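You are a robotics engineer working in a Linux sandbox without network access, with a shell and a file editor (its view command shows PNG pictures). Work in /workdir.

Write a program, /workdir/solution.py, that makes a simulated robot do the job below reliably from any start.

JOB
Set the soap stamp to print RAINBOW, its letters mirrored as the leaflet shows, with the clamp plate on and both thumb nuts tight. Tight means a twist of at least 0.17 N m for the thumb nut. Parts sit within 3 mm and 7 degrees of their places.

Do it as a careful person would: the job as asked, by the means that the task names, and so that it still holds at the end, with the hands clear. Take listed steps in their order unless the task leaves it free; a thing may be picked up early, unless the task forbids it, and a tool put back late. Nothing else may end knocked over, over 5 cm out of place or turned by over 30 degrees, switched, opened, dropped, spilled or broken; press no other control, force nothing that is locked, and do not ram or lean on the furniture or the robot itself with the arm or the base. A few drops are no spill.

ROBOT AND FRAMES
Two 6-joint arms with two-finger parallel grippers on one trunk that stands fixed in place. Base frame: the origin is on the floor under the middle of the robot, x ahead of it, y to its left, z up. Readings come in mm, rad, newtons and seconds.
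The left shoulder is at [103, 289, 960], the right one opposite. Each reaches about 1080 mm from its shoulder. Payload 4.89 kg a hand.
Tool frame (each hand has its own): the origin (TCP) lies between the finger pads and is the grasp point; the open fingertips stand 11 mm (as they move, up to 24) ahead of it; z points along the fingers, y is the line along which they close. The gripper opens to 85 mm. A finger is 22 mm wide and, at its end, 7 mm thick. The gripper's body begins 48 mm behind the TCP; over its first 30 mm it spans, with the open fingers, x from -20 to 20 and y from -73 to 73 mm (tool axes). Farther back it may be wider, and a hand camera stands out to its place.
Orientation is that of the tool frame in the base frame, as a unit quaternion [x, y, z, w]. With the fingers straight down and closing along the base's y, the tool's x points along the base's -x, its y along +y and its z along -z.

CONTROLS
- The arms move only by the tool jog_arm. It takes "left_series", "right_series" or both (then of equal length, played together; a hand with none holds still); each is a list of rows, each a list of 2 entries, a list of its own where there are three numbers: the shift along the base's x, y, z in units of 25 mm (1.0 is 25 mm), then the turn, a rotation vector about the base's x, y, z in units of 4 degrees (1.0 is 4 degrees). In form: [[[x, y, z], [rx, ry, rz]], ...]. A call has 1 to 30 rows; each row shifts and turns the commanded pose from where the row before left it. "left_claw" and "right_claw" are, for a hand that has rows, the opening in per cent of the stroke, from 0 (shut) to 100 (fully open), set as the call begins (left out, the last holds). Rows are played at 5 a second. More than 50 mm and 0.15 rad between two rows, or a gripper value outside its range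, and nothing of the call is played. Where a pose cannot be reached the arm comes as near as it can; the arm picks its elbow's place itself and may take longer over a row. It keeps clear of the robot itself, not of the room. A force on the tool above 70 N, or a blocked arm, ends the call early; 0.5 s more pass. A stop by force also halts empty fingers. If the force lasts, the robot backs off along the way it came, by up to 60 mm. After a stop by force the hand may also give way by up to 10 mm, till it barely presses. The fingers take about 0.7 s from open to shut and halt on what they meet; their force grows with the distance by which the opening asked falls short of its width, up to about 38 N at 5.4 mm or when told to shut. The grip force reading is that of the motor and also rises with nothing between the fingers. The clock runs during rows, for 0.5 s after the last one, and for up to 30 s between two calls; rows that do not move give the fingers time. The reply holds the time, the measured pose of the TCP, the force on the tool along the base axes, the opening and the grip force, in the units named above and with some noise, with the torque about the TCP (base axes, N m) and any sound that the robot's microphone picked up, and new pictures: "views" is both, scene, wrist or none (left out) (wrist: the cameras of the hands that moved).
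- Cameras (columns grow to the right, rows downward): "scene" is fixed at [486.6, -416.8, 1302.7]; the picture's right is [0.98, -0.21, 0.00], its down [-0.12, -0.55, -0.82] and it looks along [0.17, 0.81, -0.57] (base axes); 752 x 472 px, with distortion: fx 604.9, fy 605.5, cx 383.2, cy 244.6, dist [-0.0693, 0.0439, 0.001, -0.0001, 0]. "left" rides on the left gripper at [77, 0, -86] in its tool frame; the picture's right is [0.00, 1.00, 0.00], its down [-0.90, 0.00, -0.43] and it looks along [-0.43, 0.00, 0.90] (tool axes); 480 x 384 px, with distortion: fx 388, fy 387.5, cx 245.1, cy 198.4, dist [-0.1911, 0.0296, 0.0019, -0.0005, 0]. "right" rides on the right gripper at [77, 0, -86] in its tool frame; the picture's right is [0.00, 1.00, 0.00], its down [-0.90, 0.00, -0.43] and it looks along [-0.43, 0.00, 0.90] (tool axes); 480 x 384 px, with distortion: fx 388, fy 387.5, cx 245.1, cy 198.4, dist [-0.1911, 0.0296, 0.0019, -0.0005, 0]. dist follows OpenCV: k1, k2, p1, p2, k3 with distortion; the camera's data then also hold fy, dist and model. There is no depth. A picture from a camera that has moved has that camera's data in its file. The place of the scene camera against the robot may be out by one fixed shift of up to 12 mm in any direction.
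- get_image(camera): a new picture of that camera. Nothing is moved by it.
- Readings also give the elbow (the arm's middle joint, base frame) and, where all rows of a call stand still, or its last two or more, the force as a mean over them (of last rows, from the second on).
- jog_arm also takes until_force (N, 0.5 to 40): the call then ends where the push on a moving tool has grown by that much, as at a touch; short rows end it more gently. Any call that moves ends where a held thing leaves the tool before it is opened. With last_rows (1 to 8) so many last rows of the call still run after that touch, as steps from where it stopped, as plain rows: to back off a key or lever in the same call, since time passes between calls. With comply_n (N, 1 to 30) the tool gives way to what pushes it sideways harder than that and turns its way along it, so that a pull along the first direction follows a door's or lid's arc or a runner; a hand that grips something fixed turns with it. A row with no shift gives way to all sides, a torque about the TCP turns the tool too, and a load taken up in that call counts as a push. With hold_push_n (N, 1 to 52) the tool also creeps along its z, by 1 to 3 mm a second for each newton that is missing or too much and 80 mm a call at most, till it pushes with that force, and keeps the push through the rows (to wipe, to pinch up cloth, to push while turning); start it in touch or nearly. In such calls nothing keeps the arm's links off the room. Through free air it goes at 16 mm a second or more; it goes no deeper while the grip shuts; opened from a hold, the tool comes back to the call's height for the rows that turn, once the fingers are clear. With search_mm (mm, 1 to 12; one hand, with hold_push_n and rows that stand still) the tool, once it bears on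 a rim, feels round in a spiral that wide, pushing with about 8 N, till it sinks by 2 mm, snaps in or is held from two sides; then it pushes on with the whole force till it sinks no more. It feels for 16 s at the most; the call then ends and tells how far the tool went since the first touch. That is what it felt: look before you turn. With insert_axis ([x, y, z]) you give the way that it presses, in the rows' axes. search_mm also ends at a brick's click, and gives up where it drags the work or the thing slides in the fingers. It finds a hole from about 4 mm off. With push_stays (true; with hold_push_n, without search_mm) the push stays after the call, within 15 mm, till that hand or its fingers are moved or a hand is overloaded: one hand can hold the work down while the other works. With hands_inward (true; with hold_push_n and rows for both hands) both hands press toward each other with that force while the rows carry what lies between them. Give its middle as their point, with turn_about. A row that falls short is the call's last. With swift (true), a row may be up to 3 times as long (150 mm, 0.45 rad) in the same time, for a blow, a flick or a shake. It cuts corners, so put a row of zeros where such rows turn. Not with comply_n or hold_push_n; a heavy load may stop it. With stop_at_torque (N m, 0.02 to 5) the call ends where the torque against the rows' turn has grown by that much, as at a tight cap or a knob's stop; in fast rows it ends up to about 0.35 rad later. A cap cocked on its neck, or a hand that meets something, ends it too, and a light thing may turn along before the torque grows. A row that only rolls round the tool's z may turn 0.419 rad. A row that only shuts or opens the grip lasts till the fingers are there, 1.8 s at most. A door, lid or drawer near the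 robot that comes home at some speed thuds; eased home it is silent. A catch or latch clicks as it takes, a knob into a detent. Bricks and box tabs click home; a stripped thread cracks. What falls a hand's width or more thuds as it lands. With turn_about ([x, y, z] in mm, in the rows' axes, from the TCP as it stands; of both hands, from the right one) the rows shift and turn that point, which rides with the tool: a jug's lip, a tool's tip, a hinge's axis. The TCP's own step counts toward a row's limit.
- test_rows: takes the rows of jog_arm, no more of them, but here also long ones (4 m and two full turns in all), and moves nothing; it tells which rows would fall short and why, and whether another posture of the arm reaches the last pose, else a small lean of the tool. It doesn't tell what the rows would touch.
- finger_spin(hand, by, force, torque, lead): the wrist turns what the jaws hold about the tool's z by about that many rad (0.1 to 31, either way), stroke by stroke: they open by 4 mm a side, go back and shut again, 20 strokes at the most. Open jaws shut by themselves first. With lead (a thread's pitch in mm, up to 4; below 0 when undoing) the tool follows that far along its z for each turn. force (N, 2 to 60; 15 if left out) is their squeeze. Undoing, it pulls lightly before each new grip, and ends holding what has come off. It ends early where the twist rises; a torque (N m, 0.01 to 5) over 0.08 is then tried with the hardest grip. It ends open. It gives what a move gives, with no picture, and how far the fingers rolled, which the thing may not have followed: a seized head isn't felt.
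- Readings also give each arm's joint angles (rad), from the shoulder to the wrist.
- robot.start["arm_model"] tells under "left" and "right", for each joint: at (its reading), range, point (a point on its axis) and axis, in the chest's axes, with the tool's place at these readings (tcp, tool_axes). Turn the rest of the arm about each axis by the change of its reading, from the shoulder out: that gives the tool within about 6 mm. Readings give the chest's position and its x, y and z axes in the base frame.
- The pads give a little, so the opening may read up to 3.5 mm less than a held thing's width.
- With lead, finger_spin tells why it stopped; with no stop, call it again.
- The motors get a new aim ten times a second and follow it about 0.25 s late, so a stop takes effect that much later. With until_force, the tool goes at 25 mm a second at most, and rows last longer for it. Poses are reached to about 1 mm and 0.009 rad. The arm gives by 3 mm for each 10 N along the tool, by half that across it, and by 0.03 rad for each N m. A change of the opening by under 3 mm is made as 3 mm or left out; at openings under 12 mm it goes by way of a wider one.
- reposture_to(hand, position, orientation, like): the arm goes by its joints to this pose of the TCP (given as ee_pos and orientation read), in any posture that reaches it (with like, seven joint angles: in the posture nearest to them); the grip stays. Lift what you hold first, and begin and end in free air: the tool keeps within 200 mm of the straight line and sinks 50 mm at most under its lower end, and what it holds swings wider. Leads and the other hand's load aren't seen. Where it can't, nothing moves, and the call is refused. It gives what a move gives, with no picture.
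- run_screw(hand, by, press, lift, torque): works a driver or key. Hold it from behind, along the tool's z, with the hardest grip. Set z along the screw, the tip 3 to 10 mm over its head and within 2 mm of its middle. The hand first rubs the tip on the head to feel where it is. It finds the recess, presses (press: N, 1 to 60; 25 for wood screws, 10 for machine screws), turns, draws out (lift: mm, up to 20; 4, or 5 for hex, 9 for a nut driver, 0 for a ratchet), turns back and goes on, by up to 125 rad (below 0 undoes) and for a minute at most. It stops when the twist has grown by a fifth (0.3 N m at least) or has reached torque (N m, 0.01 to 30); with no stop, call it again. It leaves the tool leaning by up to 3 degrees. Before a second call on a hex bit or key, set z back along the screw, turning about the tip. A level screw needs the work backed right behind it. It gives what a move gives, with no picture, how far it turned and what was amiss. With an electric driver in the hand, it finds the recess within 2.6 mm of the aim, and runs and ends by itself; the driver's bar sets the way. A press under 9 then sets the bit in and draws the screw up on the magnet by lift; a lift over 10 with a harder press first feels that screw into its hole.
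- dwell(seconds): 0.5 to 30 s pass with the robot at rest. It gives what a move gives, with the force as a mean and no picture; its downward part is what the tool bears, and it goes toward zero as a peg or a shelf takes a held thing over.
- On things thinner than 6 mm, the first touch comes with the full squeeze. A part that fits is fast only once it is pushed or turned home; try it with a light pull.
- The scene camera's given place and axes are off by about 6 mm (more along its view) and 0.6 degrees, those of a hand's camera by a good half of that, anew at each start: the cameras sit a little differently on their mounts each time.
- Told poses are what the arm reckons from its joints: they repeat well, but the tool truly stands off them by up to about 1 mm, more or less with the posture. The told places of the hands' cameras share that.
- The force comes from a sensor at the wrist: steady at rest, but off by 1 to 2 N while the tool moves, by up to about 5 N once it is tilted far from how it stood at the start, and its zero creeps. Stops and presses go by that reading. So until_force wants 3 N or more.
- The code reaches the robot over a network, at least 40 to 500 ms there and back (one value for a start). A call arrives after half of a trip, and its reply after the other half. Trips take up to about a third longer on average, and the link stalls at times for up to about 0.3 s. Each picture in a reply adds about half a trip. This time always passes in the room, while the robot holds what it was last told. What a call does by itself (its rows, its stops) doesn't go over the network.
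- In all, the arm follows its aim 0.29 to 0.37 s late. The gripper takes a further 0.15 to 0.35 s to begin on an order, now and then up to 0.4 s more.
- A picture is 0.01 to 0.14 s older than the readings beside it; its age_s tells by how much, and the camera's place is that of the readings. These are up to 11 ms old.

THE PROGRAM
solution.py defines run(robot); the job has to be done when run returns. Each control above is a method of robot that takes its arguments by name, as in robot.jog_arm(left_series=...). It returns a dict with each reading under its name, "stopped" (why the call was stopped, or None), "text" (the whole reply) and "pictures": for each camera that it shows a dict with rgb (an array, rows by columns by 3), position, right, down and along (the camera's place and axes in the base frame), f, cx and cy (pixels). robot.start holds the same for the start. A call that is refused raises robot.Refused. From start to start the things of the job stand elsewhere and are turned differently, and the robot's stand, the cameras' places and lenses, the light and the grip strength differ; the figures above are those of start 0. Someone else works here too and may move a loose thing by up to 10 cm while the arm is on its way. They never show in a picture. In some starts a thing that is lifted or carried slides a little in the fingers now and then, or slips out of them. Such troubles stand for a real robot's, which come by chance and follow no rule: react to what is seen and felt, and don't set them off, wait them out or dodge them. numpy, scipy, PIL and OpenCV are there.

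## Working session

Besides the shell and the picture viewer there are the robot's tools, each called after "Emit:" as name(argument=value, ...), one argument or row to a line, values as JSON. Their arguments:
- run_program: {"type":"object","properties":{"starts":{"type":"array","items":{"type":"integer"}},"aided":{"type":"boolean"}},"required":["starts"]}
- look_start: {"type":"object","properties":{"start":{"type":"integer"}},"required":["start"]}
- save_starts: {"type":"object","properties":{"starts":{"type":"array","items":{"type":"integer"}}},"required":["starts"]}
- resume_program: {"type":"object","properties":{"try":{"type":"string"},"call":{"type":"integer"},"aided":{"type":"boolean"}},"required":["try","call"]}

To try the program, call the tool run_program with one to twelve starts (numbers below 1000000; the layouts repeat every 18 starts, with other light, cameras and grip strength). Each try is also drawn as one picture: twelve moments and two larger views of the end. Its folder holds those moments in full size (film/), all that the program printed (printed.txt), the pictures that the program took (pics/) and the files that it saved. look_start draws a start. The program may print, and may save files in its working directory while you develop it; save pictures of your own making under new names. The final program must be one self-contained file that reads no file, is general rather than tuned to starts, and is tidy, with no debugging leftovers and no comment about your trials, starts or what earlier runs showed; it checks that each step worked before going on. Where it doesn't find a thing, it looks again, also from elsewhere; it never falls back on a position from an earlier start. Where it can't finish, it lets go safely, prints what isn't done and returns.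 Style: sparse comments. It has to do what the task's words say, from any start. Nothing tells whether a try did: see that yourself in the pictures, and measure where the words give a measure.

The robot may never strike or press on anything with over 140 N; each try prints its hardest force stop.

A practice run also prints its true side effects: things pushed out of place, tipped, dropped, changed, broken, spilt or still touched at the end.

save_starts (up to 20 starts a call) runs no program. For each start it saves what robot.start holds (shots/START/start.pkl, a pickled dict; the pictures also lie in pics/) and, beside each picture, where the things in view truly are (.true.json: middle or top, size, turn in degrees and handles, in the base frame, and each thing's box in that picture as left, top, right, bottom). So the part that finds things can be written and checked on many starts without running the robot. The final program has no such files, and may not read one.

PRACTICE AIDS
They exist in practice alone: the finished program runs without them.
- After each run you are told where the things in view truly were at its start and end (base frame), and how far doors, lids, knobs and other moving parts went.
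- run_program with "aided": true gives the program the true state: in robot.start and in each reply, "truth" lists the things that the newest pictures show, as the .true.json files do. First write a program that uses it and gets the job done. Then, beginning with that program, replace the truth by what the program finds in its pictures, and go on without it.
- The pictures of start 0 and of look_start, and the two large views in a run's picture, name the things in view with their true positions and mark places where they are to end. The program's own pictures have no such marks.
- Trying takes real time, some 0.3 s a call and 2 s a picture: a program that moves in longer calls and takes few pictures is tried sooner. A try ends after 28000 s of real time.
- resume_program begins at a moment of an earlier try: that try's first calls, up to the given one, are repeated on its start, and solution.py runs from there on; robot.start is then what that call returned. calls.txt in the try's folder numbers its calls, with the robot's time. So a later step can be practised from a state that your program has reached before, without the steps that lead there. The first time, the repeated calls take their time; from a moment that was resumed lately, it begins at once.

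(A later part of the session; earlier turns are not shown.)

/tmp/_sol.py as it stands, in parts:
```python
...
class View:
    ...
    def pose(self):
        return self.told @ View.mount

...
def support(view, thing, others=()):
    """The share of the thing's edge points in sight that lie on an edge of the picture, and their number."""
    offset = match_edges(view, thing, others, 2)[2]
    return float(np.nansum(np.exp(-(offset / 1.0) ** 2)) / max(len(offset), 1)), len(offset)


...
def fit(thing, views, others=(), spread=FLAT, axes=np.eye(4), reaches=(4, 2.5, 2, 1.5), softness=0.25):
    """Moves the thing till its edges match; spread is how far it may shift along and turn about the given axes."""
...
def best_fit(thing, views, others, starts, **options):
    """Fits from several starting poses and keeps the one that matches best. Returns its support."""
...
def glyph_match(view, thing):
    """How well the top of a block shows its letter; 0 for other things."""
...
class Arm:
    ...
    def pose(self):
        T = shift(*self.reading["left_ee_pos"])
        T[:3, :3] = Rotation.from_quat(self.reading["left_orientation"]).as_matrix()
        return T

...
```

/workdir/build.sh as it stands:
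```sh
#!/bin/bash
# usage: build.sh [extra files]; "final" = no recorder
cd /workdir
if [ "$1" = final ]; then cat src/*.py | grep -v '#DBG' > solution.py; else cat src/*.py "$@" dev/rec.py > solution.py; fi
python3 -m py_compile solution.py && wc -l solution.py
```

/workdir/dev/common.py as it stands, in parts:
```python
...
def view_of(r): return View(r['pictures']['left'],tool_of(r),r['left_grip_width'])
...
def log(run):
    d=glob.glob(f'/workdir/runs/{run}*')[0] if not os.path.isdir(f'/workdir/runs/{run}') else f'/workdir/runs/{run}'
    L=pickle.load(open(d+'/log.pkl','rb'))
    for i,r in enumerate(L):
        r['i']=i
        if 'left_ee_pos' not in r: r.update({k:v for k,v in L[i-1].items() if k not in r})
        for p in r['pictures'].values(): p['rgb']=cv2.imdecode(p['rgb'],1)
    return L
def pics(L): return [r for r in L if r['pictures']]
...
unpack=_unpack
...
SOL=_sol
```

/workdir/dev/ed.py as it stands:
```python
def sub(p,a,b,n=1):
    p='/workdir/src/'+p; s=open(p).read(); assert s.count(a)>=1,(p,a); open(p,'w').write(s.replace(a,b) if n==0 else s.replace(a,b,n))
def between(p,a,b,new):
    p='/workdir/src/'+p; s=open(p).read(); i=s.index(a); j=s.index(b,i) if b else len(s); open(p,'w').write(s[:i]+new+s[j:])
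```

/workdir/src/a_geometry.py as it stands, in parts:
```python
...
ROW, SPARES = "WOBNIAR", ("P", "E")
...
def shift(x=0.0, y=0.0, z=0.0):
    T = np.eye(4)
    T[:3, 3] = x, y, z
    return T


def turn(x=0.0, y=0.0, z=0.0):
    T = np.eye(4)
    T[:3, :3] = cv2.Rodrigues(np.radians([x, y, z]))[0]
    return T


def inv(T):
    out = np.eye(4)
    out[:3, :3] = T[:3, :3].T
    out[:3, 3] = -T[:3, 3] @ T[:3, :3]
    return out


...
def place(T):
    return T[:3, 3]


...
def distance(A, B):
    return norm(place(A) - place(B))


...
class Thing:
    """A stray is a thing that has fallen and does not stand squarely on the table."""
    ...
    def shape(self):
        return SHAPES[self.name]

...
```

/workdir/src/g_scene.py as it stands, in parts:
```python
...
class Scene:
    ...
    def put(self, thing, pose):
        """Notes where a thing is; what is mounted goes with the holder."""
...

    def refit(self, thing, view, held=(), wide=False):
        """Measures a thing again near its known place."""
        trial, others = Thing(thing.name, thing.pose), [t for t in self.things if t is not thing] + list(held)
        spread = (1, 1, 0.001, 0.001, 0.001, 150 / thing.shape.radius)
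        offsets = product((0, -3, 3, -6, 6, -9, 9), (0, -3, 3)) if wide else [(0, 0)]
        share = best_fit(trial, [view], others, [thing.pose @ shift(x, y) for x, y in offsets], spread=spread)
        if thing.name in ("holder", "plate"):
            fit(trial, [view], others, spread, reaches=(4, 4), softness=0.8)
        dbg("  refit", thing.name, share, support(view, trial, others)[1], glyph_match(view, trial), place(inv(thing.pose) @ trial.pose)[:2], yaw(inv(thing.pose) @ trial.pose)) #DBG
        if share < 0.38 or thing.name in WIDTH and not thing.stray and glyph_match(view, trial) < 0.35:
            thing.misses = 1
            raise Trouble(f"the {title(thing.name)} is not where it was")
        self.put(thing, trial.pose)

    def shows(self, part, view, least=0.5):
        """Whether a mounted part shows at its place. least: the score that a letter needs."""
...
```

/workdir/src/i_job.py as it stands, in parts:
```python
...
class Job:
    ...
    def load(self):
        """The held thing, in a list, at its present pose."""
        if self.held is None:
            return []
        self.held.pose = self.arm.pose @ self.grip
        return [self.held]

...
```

```bash
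cd /workdir; sed -n 271,530p src/i_job.py; cat dev/rec.py dev/common.py dev/ev.sh dev/stress.py
```

```text
        return all(self.planner.clearance(pose @ shift(x, 0, z) @ attitude(heading - yaw(pose)), 36,
                                          skip=self.scene.things) > margin
                   for x, z, heading in product((-STUD, STUD), (54, 110), (0, 90, -90, 140, -140)))

    def holder(self):
        """The holder, drawn a little way out first if the arm has no room over it."""
        holder = self.find("holder")
        if self.workable(holder.pose):
            return holder
        self.overview()
        footprints = self.planner.footprints([holder] + self.scene.mounted)
        moves = sorted(product(range(-150, 151, 10), range(-150, 151, 10), range(-24, 25, 8)),
                       key=lambda m: np.hypot(m[0], m[1]) + abs(m[2]) / 3)
        for x, y, angle in moves:
            pose = shift(x, y) @ holder.pose @ turn(z=angle)
            if self.planner.vacant(holder, pose, footprints, 14) and self.workable(pose, 4):
                for grasp in fitting_grasps("holder", pose):
                    if self.reachable(holder, holder.pose, grasp) and self.reachable(holder, pose, grasp):
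                        dbg("move holder", x, y, angle) #DBG
                        self.scene.refit(holder, self.look(holder.pose @ grasp.tool @ HOVER, grasp.opening))
                        self.take(holder, grasp)
                        self.set_down(pose)
                        self.overview()
                        return holder
        raise Trouble("there is no room for the arm over the holder")

    # The steps

    def height(self):
        """Of the held thing over the holder's underside."""
        return (inv(self.scene.holder.pose) @ self.load()[0].pose)[2, 3]

    def over(self, seat, height, x=0, y=0):
        """The tool's pose that has the held thing over its seat, which is a pose in the holder's frame."""
        return self.scene.holder.pose @ shift(x, y, height - seat[2, 3]) @ seat @ inv(self.grip)

    def aim(self, seat, height, side=0):
        """Looks at the held thing and the holder from above the seat."""
        view = self.picture(self.over(seat, height, y=side))
        self.measure_grip(view)
        self.scene.refit(self.scene.holder, view, self.load())

    def sink(self, seat, clear, play, offsets, weights, tolerance, tilts=(-0.5, 0, 0.5)):
        """Lowers the held thing from a clear height onto its seat, trying the offsets in turn where it is held up."""
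        holder = self.scene.holder
        weights = np.diag(weights) @ holder.pose[:2, :2].T
        for x, y in offsets:
            if self.arm.feel([self.over(seat, clear + 1, x, y)], 5, 3):
                self.rise(7)
            view = self.arm.view()
            self.measure_grip(view)
            if self.held.name != "plate":
                self.scene.refit(holder, view, self.load())
            self.arm.settle(self.over(seat, clear, x, y), place(self.grip), weights, tolerance, tilts)
            before = place(inv(holder.pose @ seat) @ self.load()[0].pose) #DBG
            touched = self.arm.lower(self.height() - seat[2, 3] + 7)
            dbg("  sink", (x, y), before, touched, place(inv(holder.pose @ seat) @ self.load()[0].pose), self.arm.force @ holder.pose[:3, :3]) #DBG
            if self.height() > seat[2, 3] + play:
                self.measure_grip(self.arm.view())
            if touched and self.height() < seat[2, 3] + play:
                return
            self.rise(max(3, round(clear - self.height())))
        raise Trouble(f"the {title(self.held.name)} did not go in")

    def mount(self, part, seat):
        self.scene.put(part, self.scene.holder.pose @ seat)
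        self.scene.mounted.append(part)
        view = self.picture(LIFT @ self.arm.pose)
        self.scene.refit(self.scene.holder, view)
        self.confirm(part, view)

    def overview(self, swing=0):
        """A view of the whole holder, in which it is measured afresh."""
        holder = self.scene.holder
        view = self.look_at(holder.middle + 20 * UP, 220, yaw(holder.pose) + 90 + swing)
        self.scene.refit(holder, view, wide=True)
        return view

    def in_place(self, part, view):
        """Whether a mounted part shows on its seat, in this view or in a further one."""
        for heading in (0, -60, 60):
            if self.scene.shows(part, view):
                return True
            view = self.overview(heading)
        return self.scene.shows(part, view)

    def confirm(self, part, view):
        if not self.in_place(part, view):
            self.scene.mounted.remove(part)
            part.stray, part.misses = True, 1
            raise Trouble(f"the {title(part.name)} is not on its seat")

    def set_letter(self, name):
        holder, width = self.holder(), WIDTH[name]
        gap = min(3, (POCKET_END - self.row_end - width) / 2)
        seat = shift(self.row_end + gap + width / 2, 0, POCKET_FLOOR)
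        self.fetch(name, holder.pose @ seat)
        self.aim(seat, 58)
        offsets = [(0, 0), (0, 0.6), (0, -0.6), (1.2, 0), (-1.2, 0), (0, 1.2), (0, -1.2)]
        self.sink(seat, RIM + 2.5, 3.5, offsets, (0.3, 1), 0.25)
        if name != ROW[-1]:
            self.close_up(gap)
            seat = shift(-gap) @ seat
        self.mount(self.release(), seat)

    def close_up(self, gap):
        """Slides the held letter along the pocket till it meets the row."""
        along = self.scene.holder.pose[:3, 0]
        self.arm.jog([row(UP - along * max(0, round(gap - 2)))] + [STILL] * 3)
        limit = min(self.arm.force @ along + 1.3, 4)
        for _ in range(6):
            self.arm.jog([row(-along)] + [STILL] * 3)
            dbg("  slide", place(inv(self.scene.holder.pose) @ self.load()[0].pose) - (self.row_end + WIDTH[self.held.name] / 2, 0, 12), self.arm.force @ self.scene.holder.pose[:3, :3]) #DBG
            if self.arm.force @ along > limit:
                return

    def set_plate(self):
        holder, seat = self.holder(), shift(z=RIM)
        self.fetch("plate", holder.pose @ seat)
        self.aim(seat, 66, 55 * np.sign((inv(holder.pose) @ self.load()[0].pose)[1, 3]))
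        self.go(self.over(seat, 62))
        self.sink(seat, 51, 3, [(0, 0), (0, 0.7), (0, -0.7), (0.9, 0), (-0.9, 0)], (1, 1), 0.45, (0,))
        self.mount(self.release(), seat)

    def set_nut(self, stud):
        holder = self.holder()
        self.fetch("nut", holder.pose @ shift(stud, 0, PLATE_TOP))
        seat = inv(holder.pose) @ self.goal_for(self.held, holder.pose @ shift(stud, 0, NUT_START), self.grasp)
        self.aim(seat, 58)
        self.sink(seat, STUD_TOP + 3, 1.8, [(0, 0), (1, 0), (-1, 0), (0, 1), (0, -1), (2, 0), (-2, 0)], (1, 1), 0.4)
        nut = self.release()
        self.arm.settle(holder.pose @ seat @ self.grasp.tool, (0, 0, 16), np.eye(2), 0.5, (0,))
        # The last twist asked for is smaller, for fingers that slip before they reach the first.
        if self.arm.spin(1, (0.3, 0.3, 0.3, 0.23)) > THREAD_TURN:
            return self.mount(nut, shift(stud, 0, PLATE_TOP))
        self.arm.spin(-1, (0.6,) * 4)
        nut.stray, nut.misses = True, 1
        if "still held" in (self.arm.reading["stopped"] or ""):
            self.scene.things.remove(nut)
            self.held = nut
            self.arm.set_opening(0)
        raise Trouble("the nut did not tighten")

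    def set_next(self):
        done = len(self.scene.mounted)
        if done < len(ROW):
            self.set_letter(ROW[done])
        elif done == len(ROW):
            self.set_plate()
        else:
            self.set_nut(-STUD if done == len(ROW) + 1 else STUD)
        self.scene.recalibrate()

    def restore(self, name):
        """Stands a spare letter up again where it was, if a falling thing has hit it."""
        home = self.scene.homes[name]
        self.look_at(place(home), 230, 0)
        thing = self.find(name)
        if thing.stray or not close(thing.pose, home, 35, 22):
            self.fetch(name, home)
            self.set_down(home)

    def attempt(self, step, *arguments):
        for failures in range(10):
            checkpoint(self) #DBG
            try:
                if failures:
                    self.recover()
                return step(*arguments)
            except Trouble as trouble:
                print(f"{trouble}; trying again")
                dbg("TROUBLE", trouble, place(self.arm.pose), self.arm.opening) #DBG
        raise GiveUp("one step kept going wrong")

    def assemble(self):
        while len(self.scene.mounted) < len(STEPS):
            self.attempt(self.set_next)
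        for name in self.scene.homes:
            self.attempt(self.restore, name)
        self.attempt(self.inspect)

    def inspect(self):
        """A last look at all parts, which also takes the hand clear."""
        view = self.overview()
        doubtful = [step for step, part in zip(STEPS, self.scene.mounted) if not self.in_place(part, view)]
        print("not seen in place at the end: " + ", ".join(doubtful) if doubtful else "the stamp is set to RAINBOW")

    def recover(self):
        """Gets the hand free and empty, and finds out where a thing has gone that fell."""
        way = place(self.arm.came_from) - place(self.arm.pose)
        spot = place(self.arm.pose) + way * min(0.5, 55 / max(norm(way), 1))
        self.arm.jog([STILL] * 3)
        thing = self.held
        if thing and self.arm.opening < 4:
            self.held, self.scene.last_seen[thing.name] = None, spot
            self.scene.homes = {**{t.name: t.pose for t in self.scene.loose if t.name in SPARES}, **self.scene.homes}
        elif thing:
            self.grasp.width = self.arm.opening
        self.rise(max(3, self.room.top + 85 - self.arm.pose[2, 3]))
        if self.held:
            self.put_away()
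        elif thing:
            self.search(thing.name, spot)
        if self.scene.holder and not self.scene.holder.misses:
            self.review()

    def review(self):
        """Checks the end of the row: the last letter may have been knocked out, or the next have fallen into place."""
        scene, view = self.scene, self.overview()
        if 0 < len(scene.mounted) <= len(ROW):
            self.confirm(scene.mounted[-1], view)
        for name in ROW[len(scene.mounted):][:1]:
            part = Thing(name, scene.holder.pose @ shift(self.row_end + WIDTH[name] / 2 + 1, 0, POCKET_FLOOR))
            if scene.shows(part, view, 0.65):
                scene.things[:] = [t for t in scene.things if t.name != name and not (t.stray and t.contains(part.middle))]
                scene.things.append(part)
                scene.mounted.append(part)

    def let_go(self):
        """Leaves the hand empty and above everything, if need be by lowering its load where it is."""
        if self.arm.opening < 4:
            self.held = None
        with suppress(Trouble, GiveUp):
            if self.held:
                self.put_away()
        with suppress(Trouble):
            if self.held:
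                self.arm.lower(self.arm.pose[2, 3] - self.room.top, step=4)
                self.release()
        with suppress(Trouble):
            self.rise(max(3, self.room.top + 140 - self.arm.pose[2, 3]))

    def put_away(self):
        thing, footprints = self.load()[0], self.planner.footprints(self.scene.mounted)
        grasp = copy(self.grasp)
        grasp.tool = inv(self.grip)
        stances_by_fit = sorted(stances(thing.name), key=lambda stance: slope(stance @ grasp.tool))
        for stance, spot, swing in product(stances_by_fit, self.planner.spots(thing), (0, 45, -45, 90, -90)):
            pose = spot @ turn(z=heading_between(stance, thing.pose) + swing) @ stance
            if self.planner.vacant(thing, pose, footprints) and self.reachable(thing, pose, grasp, -3):
                thing.stray = True
                return self.set_down(pose)
        raise GiveUp(f"there is no place to put the {title(thing.name)}")


def run(robot):
    job = Job(robot)
    try:
        job.attempt(job.survey)
        job.assemble()
    except GiveUp as reason:
        job.let_go()
        missing = STEPS[len(job.scene.mounted):] or ["tidying up and the last look"]
        print(f"{reason}; not done: {', '.join(missing)}")


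class _Rec:
    def __init__(s, robot):
        s._r = robot; s.log = []; s.start = robot.start; s.Refused = robot.Refused; s._add('start', {}, robot.start)
    def _add(s, name, kw, r):
        d = {k: v for k, v in r.items() if k != 'pictures'}
        d['pictures'] = {c: {k: (cv2.imencode('.png', np.asarray(v))[1] if k == 'rgb' else v) for k, v in p.items()} for c, p in (r.get('pictures') or {}).items() if c == 'left'}
        d['call'] = (name, kw); d['mount'] = View.mount.copy(); d['note'] = list(_NOTES); _NOTES.clear(); s.log.append(d)
    def __getattr__(s, name):
        f = getattr(s._r, name)
        def g(**kw):
            r = f(**kw); s._add(name, kw, r); return r
        return g
_NOTES, _LINES, _STATES = [], [], {}
_BASE = 0
def dbg(*a):
    _LINES.append(f"[{len(_REC.log) - 1 + _BASE}] " + " ".join(str(round(x, 2) if isinstance(x, float) else x) for x in a).replace('np.float64', ''))
def _pack(job):
    sc = job.scene
    everything = sc.things + [t for t in (sc.holder, job.held) if t is not None and t not in sc.things]
    ix = lambda t: None if t is None else everything.index(t)
    return dict(things=[{k: (v if k != 'seen_in' else None) for k, v in t.__dict__.items() if k != 'dbg'} for t in everything], n=len(sc.things),
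                mounted=[ix(t) for t in sc.mounted], holder=ix(sc.holder), last_seen=sc.last_seen, homes=sc.homes, held=ix(job.held), grip=job.grip,
                grasp=job.grasp and job.grasp.__dict__, room=dict(sc.room.__dict__), sightings=list(sc.sightings), mount=View.mount.copy(),
                arm={k: v for k, v in job.arm.__dict__.items() if k not in ('robot', 'reading')},
                job={k: v for k, v in job.__dict__.items() if k not in ('robot', 'arm', 'scene', 'room', 'planner', 'held', 'grip', 'grasp')})
def _unpack(d, robot):
    def make(c, f):
        o = c.__new__(c); o.__dict__.update(f); return o
    T = [make(Thing, f) for f in d['things']]; at = lambda i: None if i is None else T[i]
    for _ in range(2000): next(NUMBERS)
    room = make(Room, d['room']); View.mount = d['mount']
    sc = make(Scene, dict(room=room, things=T[:d['n']], mounted=[T[i] for i in d['mounted']], holder=at(d['holder']), last_seen=d.get('last_seen',{}), homes=d.get('homes',{}), glimpses=[], sightings=d['sightings']))
    arm = make(Arm, dict(d['arm'], robot=robot, reading=robot.start if robot else None))
    return make(Job, dict(d["job"], arm=arm, scene=sc, room=room, planner=Planner(arm, room, sc.things), held=at(d['held']), grip=d['grip'], grasp=d['grasp'] and make(Grasp, d['grasp'])))
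def checkpoint(job):
    import copy
    _STATES[len(_REC.log) - 1 + _BASE] = copy.deepcopy(_pack(job)); dbg('CHECKPOINT', len(job.scene.mounted), 't', job.arm.reading.get('time_s'))
_run = run
def run(robot):
    import pickle
    np.set_printoptions(precision=2, suppress=True, linewidth=200)
    global _REC, _BASE
    _REC = r = _Rec(robot)
    try:
        if '_RESUME' in globals():
            _BASE = _RESUME[1]
            job = _unpack(pickle.load(open(f'/workdir/runs/{_RESUME[0]}/states.pkl', 'rb'))[_BASE], r)
            if '_experiment' in globals(): _experiment(job)
            else: job.assemble()
        else: _run(r)
    finally:
        pickle.dump(r.log, open('log.pkl', 'wb')); pickle.dump(_STATES, open('states.pkl', 'wb')); open('dbg.txt', 'w').write("\n".join(_LINES) + "\n")
import sys, glob, pickle, json, os, time
sys.path.insert(0,'/workdir/dev')
_src=''.join(open(f).read() for f in sorted(glob.glob('/workdir/src/*.py')))
open('/tmp/_sol.py','w').write(_src)
sys.path.insert(0,'/tmp')
from _sol import *
import _sol
np.set_printoptions(precision=2, suppress=True, linewidth=200)
def tool_of(r):
    T=shift(*r['left_ee_pos']); T[:3,:3]=Rotation.from_quat(r['left_orientation']).as_matrix(); return T
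def view_of(r): return View(r['pictures']['left'],tool_of(r),r['left_grip_width'])
def start(s): return pickle.load(open(f'/workdir/shots/{s}/start.pkl','rb'))
def tile(ims,cols,out):
    h=max(i.shape[0] for i in ims); w=max(i.shape[1] for i in ims)
    ims=[np.pad(np.dstack([i]*3) if i.ndim==2 else i,((0,h-i.shape[0]+2),(0,w-i.shape[1]+2),(0,0))) for i in ims]
    ims+=[0*ims[0]]*(-len(ims)%cols)
    cv2.imwrite(out,np.clip(np.vstack([np.hstack(ims[i:i+cols]) for i in range(0,len(ims),cols)]),0,255).astype(np.uint8)[:,:,::-1])
def log(run):
    d=glob.glob(f'/workdir/runs/{run}*')[0] if not os.path.isdir(f'/workdir/runs/{run}') else f'/workdir/runs/{run}'
    L=pickle.load(open(d+'/log.pkl','rb'))
    for i,r in enumerate(L):
        r['i']=i
        if 'left_ee_pos' not in r: r.update({k:v for k,v in L[i-1].items() if k not in r})
        for p in r['pictures'].values(): p['rgb']=cv2.imdecode(p['rgb'],1)
    return L
def pics(L): return [r for r in L if r['pictures']]
DATA=['010_start17']+[f'011_start{s}' for s in range(18,30)]
def bright(rgb): return np.clip(rgb*(105/np.median(rgb)),0,255)
def overlay(v,things,centre=None,size=80,zoom=4,others=()):
    im=bright(v.rgb).astype(np.float32)
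    if centre is None: o=np.zeros(2); im=cv2.resize(im,None,fx=zoom,fy=zoom,interpolation=cv2.INTER_CUBIC)
    else:
        c=np.round(v.project(np.array(centre,float))); o=c-size//2
        im=cv2.resize(cv2.getRectSubPix(im,(size+1,size+1),(float(c[0]),float(c[1]))),None,fx=zoom,fy=zoom,interpolation=cv2.INTER_CUBIC)
    for t in things:
        P,g,off=match_edges(v,t,list(others) or things,2)
        for uv,f in zip((v.project(P)-o+.5)*zoom-.5,off):
            cv2.circle(im,tuple(int(round(x)) for x in uv),1,(0,255,0) if abs(f)<.8 else (255,0,0),-1)
    return im
_r=open('/workdir/dev/rec.py').read()
exec('def _unpack'+_r.split('def _unpack')[1].split('def checkpoint')[0])
def job_at(run,i):
    S=pickle.load(open(f'/workdir/runs/{run}/states.pkl','rb')); return _unpack(S[max(k for k in S if k<=i)],None)
unpack=_unpack
_sol.dbg=lambda *a: print(*a)
SOL=_sol
#!/bin/bash
# events of a run, compact
grep "TROUBLE\|stray\|take\|down\|DROP" /workdir/runs/$1/dbg.txt | sed -e 's/heading, lean//; s/array//g; s/(np.float64//g; s/\(\.[0-9]\)[0-9]*/\1/g; s/  */ /g; s/a move was stopped.*measured one/SLIP/; s/ t [0-9.]*$//; s/\[[0-9.]*, [0-9., ]*\]$//' | cut -c1-${2:-130}


# dev only: lets things fall in mid carry to practise the recovery
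_go = Job.go
_DROPPED, _RNG = {}, None
_P = dict(plate=0.9, nut=0.7, holder=0.7)
def _stress_go(self, tool, opening=None, picture=False):
    global _RNG
    if _RNG is None: _RNG = np.random.default_rng(int(abs(self.robot.start["left_ee_pos"][0]) * 1000 + self.arm.reading["time_s"] * 10) + _SEED)
    if self.held and distance(self.arm.pose, tool) > 40:
        key = (self.held.name, len(self.scene.mounted))
        if key not in _DROPPED:
            _DROPPED[key] = True
            if _RNG.random() < _P.get(self.held.name, 0.55):
                poses = self.planner.route(tool, self.arm.opening, apply(self.grip, self.held.shape.hull))
                k = int(round(min(1, _RNG.uniform(0, 1.15)) * len(poses)))
                at = ([self.arm.pose] + poses)[k]
                spin = _RNG.normal(0, 14 if self.held.shape.radius < 50 else 4, 2)
                T = shift(*place(at) + np.r_[_RNG.normal(0, 6, 2), 2]) @ turn(*spin) @ shift(*-place(at)) @ at
                if not self.planner.free(T, 60, apply(self.grip, self.held.shape.hull)): T = at
                self.arm.follow(poses[:max(k - 1, 0)] + self.arm.between(([self.arm.pose] + poses)[max(k - 1, 0)], T))
                dbg("DROP", self.held.name, self.load()[0].middle, spin, "in holder", place(inv(self.scene.holder.pose) @ self.held.pose))
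                v = (place(tool) - place(self.arm.came_from)) * (1, 1, 0); v = v / max(norm(v), 1) * _RNG.uniform(0, 14)
                self.arm.jog([row(v)] * 3 + [STILL], self.grasp.width + 14)
                self.arm.jog([STILL] * 2, 0)
                raise Trouble("dropped")
    return _go(self, tool, opening, picture)
Job.go = _stress_go
_SEED = 0
```

```bash
cd /workdir; cp -r src bak/src_1540; cat > /tmp/e1.py <<'EOF'
import sys; sys.path.insert(0,'/workdir/dev')
from ed import *
f='/workdir/src/g_scene.py'
sub(f,'''    def refit(self, thing, view, held=(), wide=False):
        """Measures a thing again near its known place."""
        trial, others = Thing(thing.name, thing.pose), [t for t in self.things if t is not thing] + list(held)
        spread = (1, 1, 0.001, 0.001, 0.001, 150 / thing.shape.radius)
        offsets = product((0, -3, 3, -6, 6, -9, 9), (0, -3, 3)) if wide else [(0, 0)]
        share = best_fit(trial, [view], others, [thing.pose @ shift(x, y) for x, y in offsets], spread=spread)
''','''    def realign(self, view):
        """Finds the holder again, with what is mounted on it, if it has been pushed by some mm."""
        holder, start, options = self.holder, self.holder.pose, []
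        for x, y in product((0, -3, 3, -6, 6, -9, 9), (0, -3, 3)):
            self.put(holder, start @ shift(x, y))
            trial = Thing("holder", holder.pose)
            fit(trial, [view], [t for t in self.things if t is not holder], (1, 1, 0.001, 0.001, 0.001, 1.4))
            self.put(holder, trial.pose)
            shares, counts = np.transpose([support(view, t, self.things) for t in [holder] + self.mounted])
            letters = sum(glyph_match(view, t) for t in self.mounted) / len(ROW)
            options.append((shares @ counts / (counts.sum() + 5) + letters - 0.003 * distance(start, holder.pose), holder.pose))
        self.put(holder, max(options, key=lambda option: option[0])[1])

    def refit(self, thing, view, held=()):
        """Measures a thing again near its known place."""
        trial, others = Thing(thing.name, thing.pose), [t for t in self.things if t is not thing] + list(held)
        spread = (1, 1, 0.001, 0.001, 0.001, 150 / thing.shape.radius)
        share = best_fit(trial, [view], others, [thing.pose], spread=spread)
''')
f='/workdir/src/i_job.py'
sub(f,'''        self.scene.refit(holder, view, wide=True)
''','''        self.scene.realign(view)
        self.scene.refit(holder, view)
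''')
sub(f,'scene.shows(part, view, 0.65)','scene.shows(part, view, 0.54)')
EOF
python3 /tmp/e1.py
cat > dev/q8.py <<'EOF'
from common import *
SOL.dbg=lambda *a:None
for run in ['026_start%d'%s for s in (90,91,93,94,95,96,97,98)]:
    L=log(run); S=pickle.load(open(f'/workdir/runs/{run}/states.pkl','rb'))
    ks=sorted(S); sel=[]
    for k in ks:
        job=unpack(S[k],None); n=len(job.scene.mounted)
        if n in (1,4,7,8) and L[k]['pictures']: sel.append((k,n,L[k]))
    sel.append((ks[-1],10,pics(L)[-1]))
    for k,n,r in sel:
        job=unpack(S[k],None); v=view_of(r); H=job.scene.holder; P0=H.pose.copy(); out=[]
        for d in (shift(),shift(7,0),shift(-5,4),shift(0,-4)@turn(z=1.5)):
            job.scene.put(H,P0@d); t0=time.time(); job.scene.realign(v)
            try: job.scene.refit(H,v)
            except Trouble: out.append('T'); H.misses=0
            out.append(place(inv(P0)@H.pose)[:2].round(1).tolist())
        print(run,n,out,round(time.time()-t0,1))
EOF
cd dev; timeout 570 python3 q8.py
```

```text
Traceback (most recent call last):
  File "/tmp/e1.py", line 4, in <module>
    sub(f,'''    def refit(self, thing, view, held=(), wide=False):
    ~~~^^^^^^^^^^^^^^^^^^^^^^^^^^^^^^^^^^^^^^^^^^^^^^^^^^^^^^^^^^^^
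  File "/workdir/dev/ed.py", line 2, in sub
    p='/workdir/src/'+p; s=open(p).read(); assert s.count(a)>=1,(p,a); open(p,'w').write(s.replace(a,b) if n==0 else s.replace(a,b,n))
                           ~~~~^^^
FileNotFoundError: [Errno 2] No such file or directory: '/workdir/src//workdir/src/g_scene.py'
Traceback (most recent call last):
  File "/workdir/dev/q8.py", line 13, in <module>
    job.scene.put(H,P0@d); t0=time.time(); job.scene.realign(v)
                                           ^^^^^^^^^^^^^^^^^
AttributeError: 'Scene' object has no attribute 'realign'
```

```bash
cd /workdir; sed -i "s#f='/workdir/src/#f='#" /tmp/e1.py; python3 /tmp/e1.py; cd dev; timeout 570 python3 q8.py
```

```text
026_start90 1 [[-0.3, 0.3], [-0.3, 0.3], [-0.3, 0.3], [-0.3, 0.3]] 0.4
026_start90 4 [[0.1, 0.0], [0.1, 0.0], [0.1, 0.0], [0.1, 0.0]] 0.5
026_start90 7 [[-0.0, 0.0], [-0.0, 0.0], [-0.0, 0.0], [-0.0, 0.0]] 0.7
026_start90 8 [[0.3, -0.0], [0.5, 0.0], [0.5, 0.0], [0.5, 0.0]] 0.7
026_start90 10 [[0.4, -0.3], [0.4, -0.3], [0.4, -0.3], [0.2, -2.6]] 0.8
026_start91 1 [[0.4, -0.4], [0.4, -0.4], [0.4, -0.4], [0.4, -0.4]] 0.4
026_start91 4 [[0.1, 0.0], [0.1, 0.0], [0.1, 0.0], [-0.0, -0.2]] 0.5
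026_start91 7 [[-0.0, 0.0], [-0.0, 0.0], [-0.0, 0.0], [-0.0, 0.0]] 0.6
026_start91 8 [[0.0, -0.0], [-0.2, -0.0], [-0.3, -0.0], 'T', [0.0, -1.6]] 0.7
026_start91 10 [[0.4, -0.4], [0.5, -0.4], [0.5, -0.4], [0.4, -0.4]] 0.8
026_start93 1 [[-0.7, 0.1], [-0.7, 0.1], [-0.7, 0.1], [-0.7, 0.1]] 0.4
026_start93 4 [[0.0, -0.0], [0.0, -0.0], [0.1, 0.3], [0.0, -0.0]] 0.5
026_start93 7 [[0.0, -0.1], [0.0, -0.1], [0.0, -0.0], [0.0, -0.1]] 0.7
026_start93 8 [[3.2, -0.0], [0.2, -0.0], [0.0, -0.0], [-0.4, -0.6]] 0.7
026_start93 10 [[-0.5, -0.4], [-0.5, -0.4], [-0.5, -0.4], [-0.6, -0.4]] 0.8
026_start94 1 [[0.8, 0.3], [0.8, 0.3], [0.8, 0.3], [0.8, 0.3]] 0.4
026_start94 4 [[-0.0, -0.0], [-0.0, -0.0], [-0.0, -0.0], [0.1, -0.4]] 0.5
026_start94 7 [[0.1, 0.0], [0.1, 0.0], [0.1, 0.0], [0.1, -0.5]] 0.7
026_start94 8 [[-0.0, 0.0], [-0.3, 0.0], [-0.3, -0.0], [-0.1, -1.5]] 0.7
026_start94 10 [[1.0, 0.1], [1.0, 0.1], [1.0, 0.1], [0.9, 0.1]] 0.8
026_start95 1 [[-0.2, 0.6], [-0.2, 0.6], [-0.2, 0.6], [-0.2, 0.6]] 0.4
026_start95 4 [[-0.0, 0.0], [-0.0, 0.0], [-0.0, 0.0], [-0.0, 0.0]] 0.6
026_start95 7 [[-0.0, -0.0], [-0.0, -0.0], [-0.0, -0.0], [-0.0, -0.0]] 0.6
026_start95 8 [[-0.4, -0.0], [-0.2, -0.0], [-0.3, -0.0], 'T', [0.0, -1.7]] 0.7
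026_start95 10 [[0.2, 0.1], [0.2, 0.1], [0.2, 0.1], [-0.5, -2.0]] 0.8
026_start96 1 [[0.5, 0.2], [0.5, 0.2], [0.5, 0.2], [0.4, 0.2]] 0.4
026_start96 4 [[0.0, -0.0], [0.0, -0.0], [0.0, -0.0], [0.0, -0.0]] 0.5
026_start96 7 [[0.0, 0.0], [0.0, 0.0], [0.0, 0.0], [0.0, 0.0]] 0.6
026_start96 8 [[0.0, 0.0], [0.6, 0.0], [0.6, 0.0], [0.0, -0.6]] 0.7
026_start96 10 [[0.0, -0.3], [0.0, -0.3], [0.0, -0.3], [0.0, -0.3]] 0.8
026_start97 1 [[0.3, 0.2], [0.3, 0.2], [0.3, 0.2], [0.3, 0.2]] 0.4
026_start97 4 [[-0.0, -0.1], [-0.0, -0.1], [-0.0, -0.1], [-0.1, -0.3]] 0.6
026_start97 7 [[0.0, 0.3], [0.0, 0.0], [0.0, 0.3], [0.0, 0.0]] 0.7
026_start97 8 [[0.7, -0.0], [1.2, -0.0], [1.2, -0.0], [0.6, -0.0]] 0.7
026_start97 10 [[-0.0, 0.1], [-0.0, 0.1], [-0.0, 0.1], 'T', [-0.2, -2.4]] 0.8
026_start98 1 [[-0.9, -0.4], [-0.9, -0.4], [-0.9, -0.4], [-0.9, -0.4]] 0.5
026_start98 4 [[0.0, -0.0], [0.0, -0.0], [0.0, -0.0], [0.0, -0.1]] 0.6
026_start98 7 [[0.0, 0.0], [0.0, 0.0], [0.0, 0.0], [0.0, 0.0]] 0.7
026_start98 8 [[-0.3, -0.0], [-0.2, 0.0], [-0.2, 0.0], [0.9, -1.3]] 0.8
026_start98 10 [[-0.4, 0.1], [-0.3, 0.1], [-0.3, 0.1], [-1.2, -2.0]] 0.9
```

```bash
cd /workdir; cat > /tmp/e1.py <<'EOF'
import sys; sys.path.insert(0,'/workdir/dev')
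from ed import *
f='g_scene.py'
between(f,'    def realign(self, view):','    def refit(self, thing, view','''    def realign(self, view):
        """Finds the holder again, with what is mounted on it, if it has been pushed by some mm."""
        holder = self.holder
        others = [t for t in self.things if t is not holder]
        for moves in (product((0, -3, 3, -6, 6, -9, 9), (0, -3, 3), [0]), product([0], (0, -2, 2), (0, -1.2, 1.2))):
            start, options = holder.pose, []
            for x, y, angle in moves:
                trial = Thing("holder", start @ shift(x, y) @ turn(z=angle))
                self.put(holder, trial.pose)
                fit(trial, [view], others, (1, 1, 0.001, 0.001, 0.001, 1.4))
                self.put(holder, trial.pose)
                shares, counts = np.transpose([support(view, t, self.things) for t in [holder] + self.mounted])
                letters = sum(glyph_match(view, t) for t in self.mounted) / len(ROW)
                score = shares @ counts / (counts.sum() + 5) + letters - 0.003 * distance(start, holder.pose)
                options.append((score, holder.pose))
            self.put(holder, max(options, key=lambda option: option[0])[1])

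''')
EOF
python3 /tmp/e1.py; sed -n '/def realign/,/def shows/p' src/g_scene.py; cd dev; timeout 570 python3 q8.py | grep -v " [147] \["
```

```text
    def realign(self, view):
        """Finds the holder again, with what is mounted on it, if it has been pushed by some mm."""
        holder = self.holder
        others = [t for t in self.things if t is not holder]
        for moves in (product((0, -3, 3, -6, 6, -9, 9), (0, -3, 3), [0]), product([0], (0, -2, 2), (0, -1.2, 1.2))):
            start, options = holder.pose, []
            for x, y, angle in moves:
                trial = Thing("holder", start @ shift(x, y) @ turn(z=angle))
                self.put(holder, trial.pose)
                fit(trial, [view], others, (1, 1, 0.001, 0.001, 0.001, 1.4))
                self.put(holder, trial.pose)
                shares, counts = np.transpose([support(view, t, self.things) for t in [holder] + self.mounted])
                letters = sum(glyph_match(view, t) for t in self.mounted) / len(ROW)
                score = shares @ counts / (counts.sum() + 5) + letters - 0.003 * distance(start, holder.pose)
                options.append((score, holder.pose))
            self.put(holder, max(options, key=lambda option: option[0])[1])

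    def refit(self, thing, view, held=()):
        """Measures a thing again near its known place."""
        trial, others = Thing(thing.name, thing.pose), [t for t in self.things if t is not thing] + list(held)
        spread = (1, 1, 0.001, 0.001, 0.001, 150 / thing.shape.radius)
        share = best_fit(trial, [view], others, [thing.pose], spread=spread)
        if thing.name in ("holder", "plate"):
            fit(trial, [view], others, spread, reaches=(4, 4), softness=0.8)
        dbg("  refit", thing.name, share, support(view, trial, others)[1], glyph_match(view, trial), place(inv(thing.pose) @ trial.pose)[:2], yaw(inv(thing.pose) @ trial.pose)) #DBG
        if share < 0.38 or thing.name in WIDTH and not thing.stray and glyph_match(view, trial) < 0.35:
            thing.misses = 1
            raise Trouble(f"the {title(thing.name)} is not where it was")
        self.put(thing, trial.pose)

    def shows(self, part, view, least=0.5):
026_start90 8 [[0.5, -0.0], [0.5, -0.0], [0.5, -0.0], [0.5, -0.0]] 1.0
026_start90 10 [[0.4, -0.3], [0.4, -0.3], [0.4, -0.3], [0.4, -0.3]] 1.1
026_start91 8 [[0.0, -0.0], [-0.3, -0.0], [-0.4, -0.0], [0.0, -0.0]] 1.0
026_start91 10 [[0.4, -0.4], [0.5, -0.4], [0.5, -0.4], [0.4, -0.4]] 1.1
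026_start93 8 [[3.3, -0.0], [0.0, -0.0], [-0.1, -0.0], [-0.4, 0.0]] 1.1
026_start93 10 [[-0.5, -0.4], [-0.5, -0.4], [-0.5, -0.4], [-0.5, -0.4]] 1.1
026_start94 8 [[-0.0, 0.0], [-0.4, 0.0], [-0.4, 0.0], [0.0, -0.0]] 1.0
026_start94 10 [[1.0, 0.1], [1.0, 0.1], [1.0, 0.1], [0.9, 0.1]] 1.2
026_start95 8 [[-0.4, -0.0], [0.4, 0.0], [-0.3, -0.0], [-0.4, -0.0]] 1.0
026_start95 10 [[0.2, 0.1], [0.2, 0.1], [0.2, 0.1], [0.2, 0.1]] 1.2
026_start96 8 [[0.0, -0.0], [0.6, -0.0], [0.6, -0.0], [0.0, -0.0]] 1.0
026_start96 10 [[0.0, -0.3], [0.0, -0.3], [0.0, -0.3], [0.0, -0.3]] 1.2
026_start97 8 [[0.7, -0.0], [1.2, -0.0], [1.2, -0.0], [0.7, -0.0]] 1.0
026_start97 10 [[-0.0, 0.1], [-0.0, 0.1], [-0.0, 0.1], [-0.0, 0.1]] 1.2
026_start98 8 [[-0.2, 0.0], [-0.0, 0.0], [-0.0, 0.0], [-0.1, 0.0]] 1.1
026_start98 10 [[-0.4, 0.1], [-0.4, 0.1], [-0.4, 0.1], [-0.4, 0.1]] 1.1
```

```bash
cd /workdir; ./build.sh
```

```text
1992 solution.py
```

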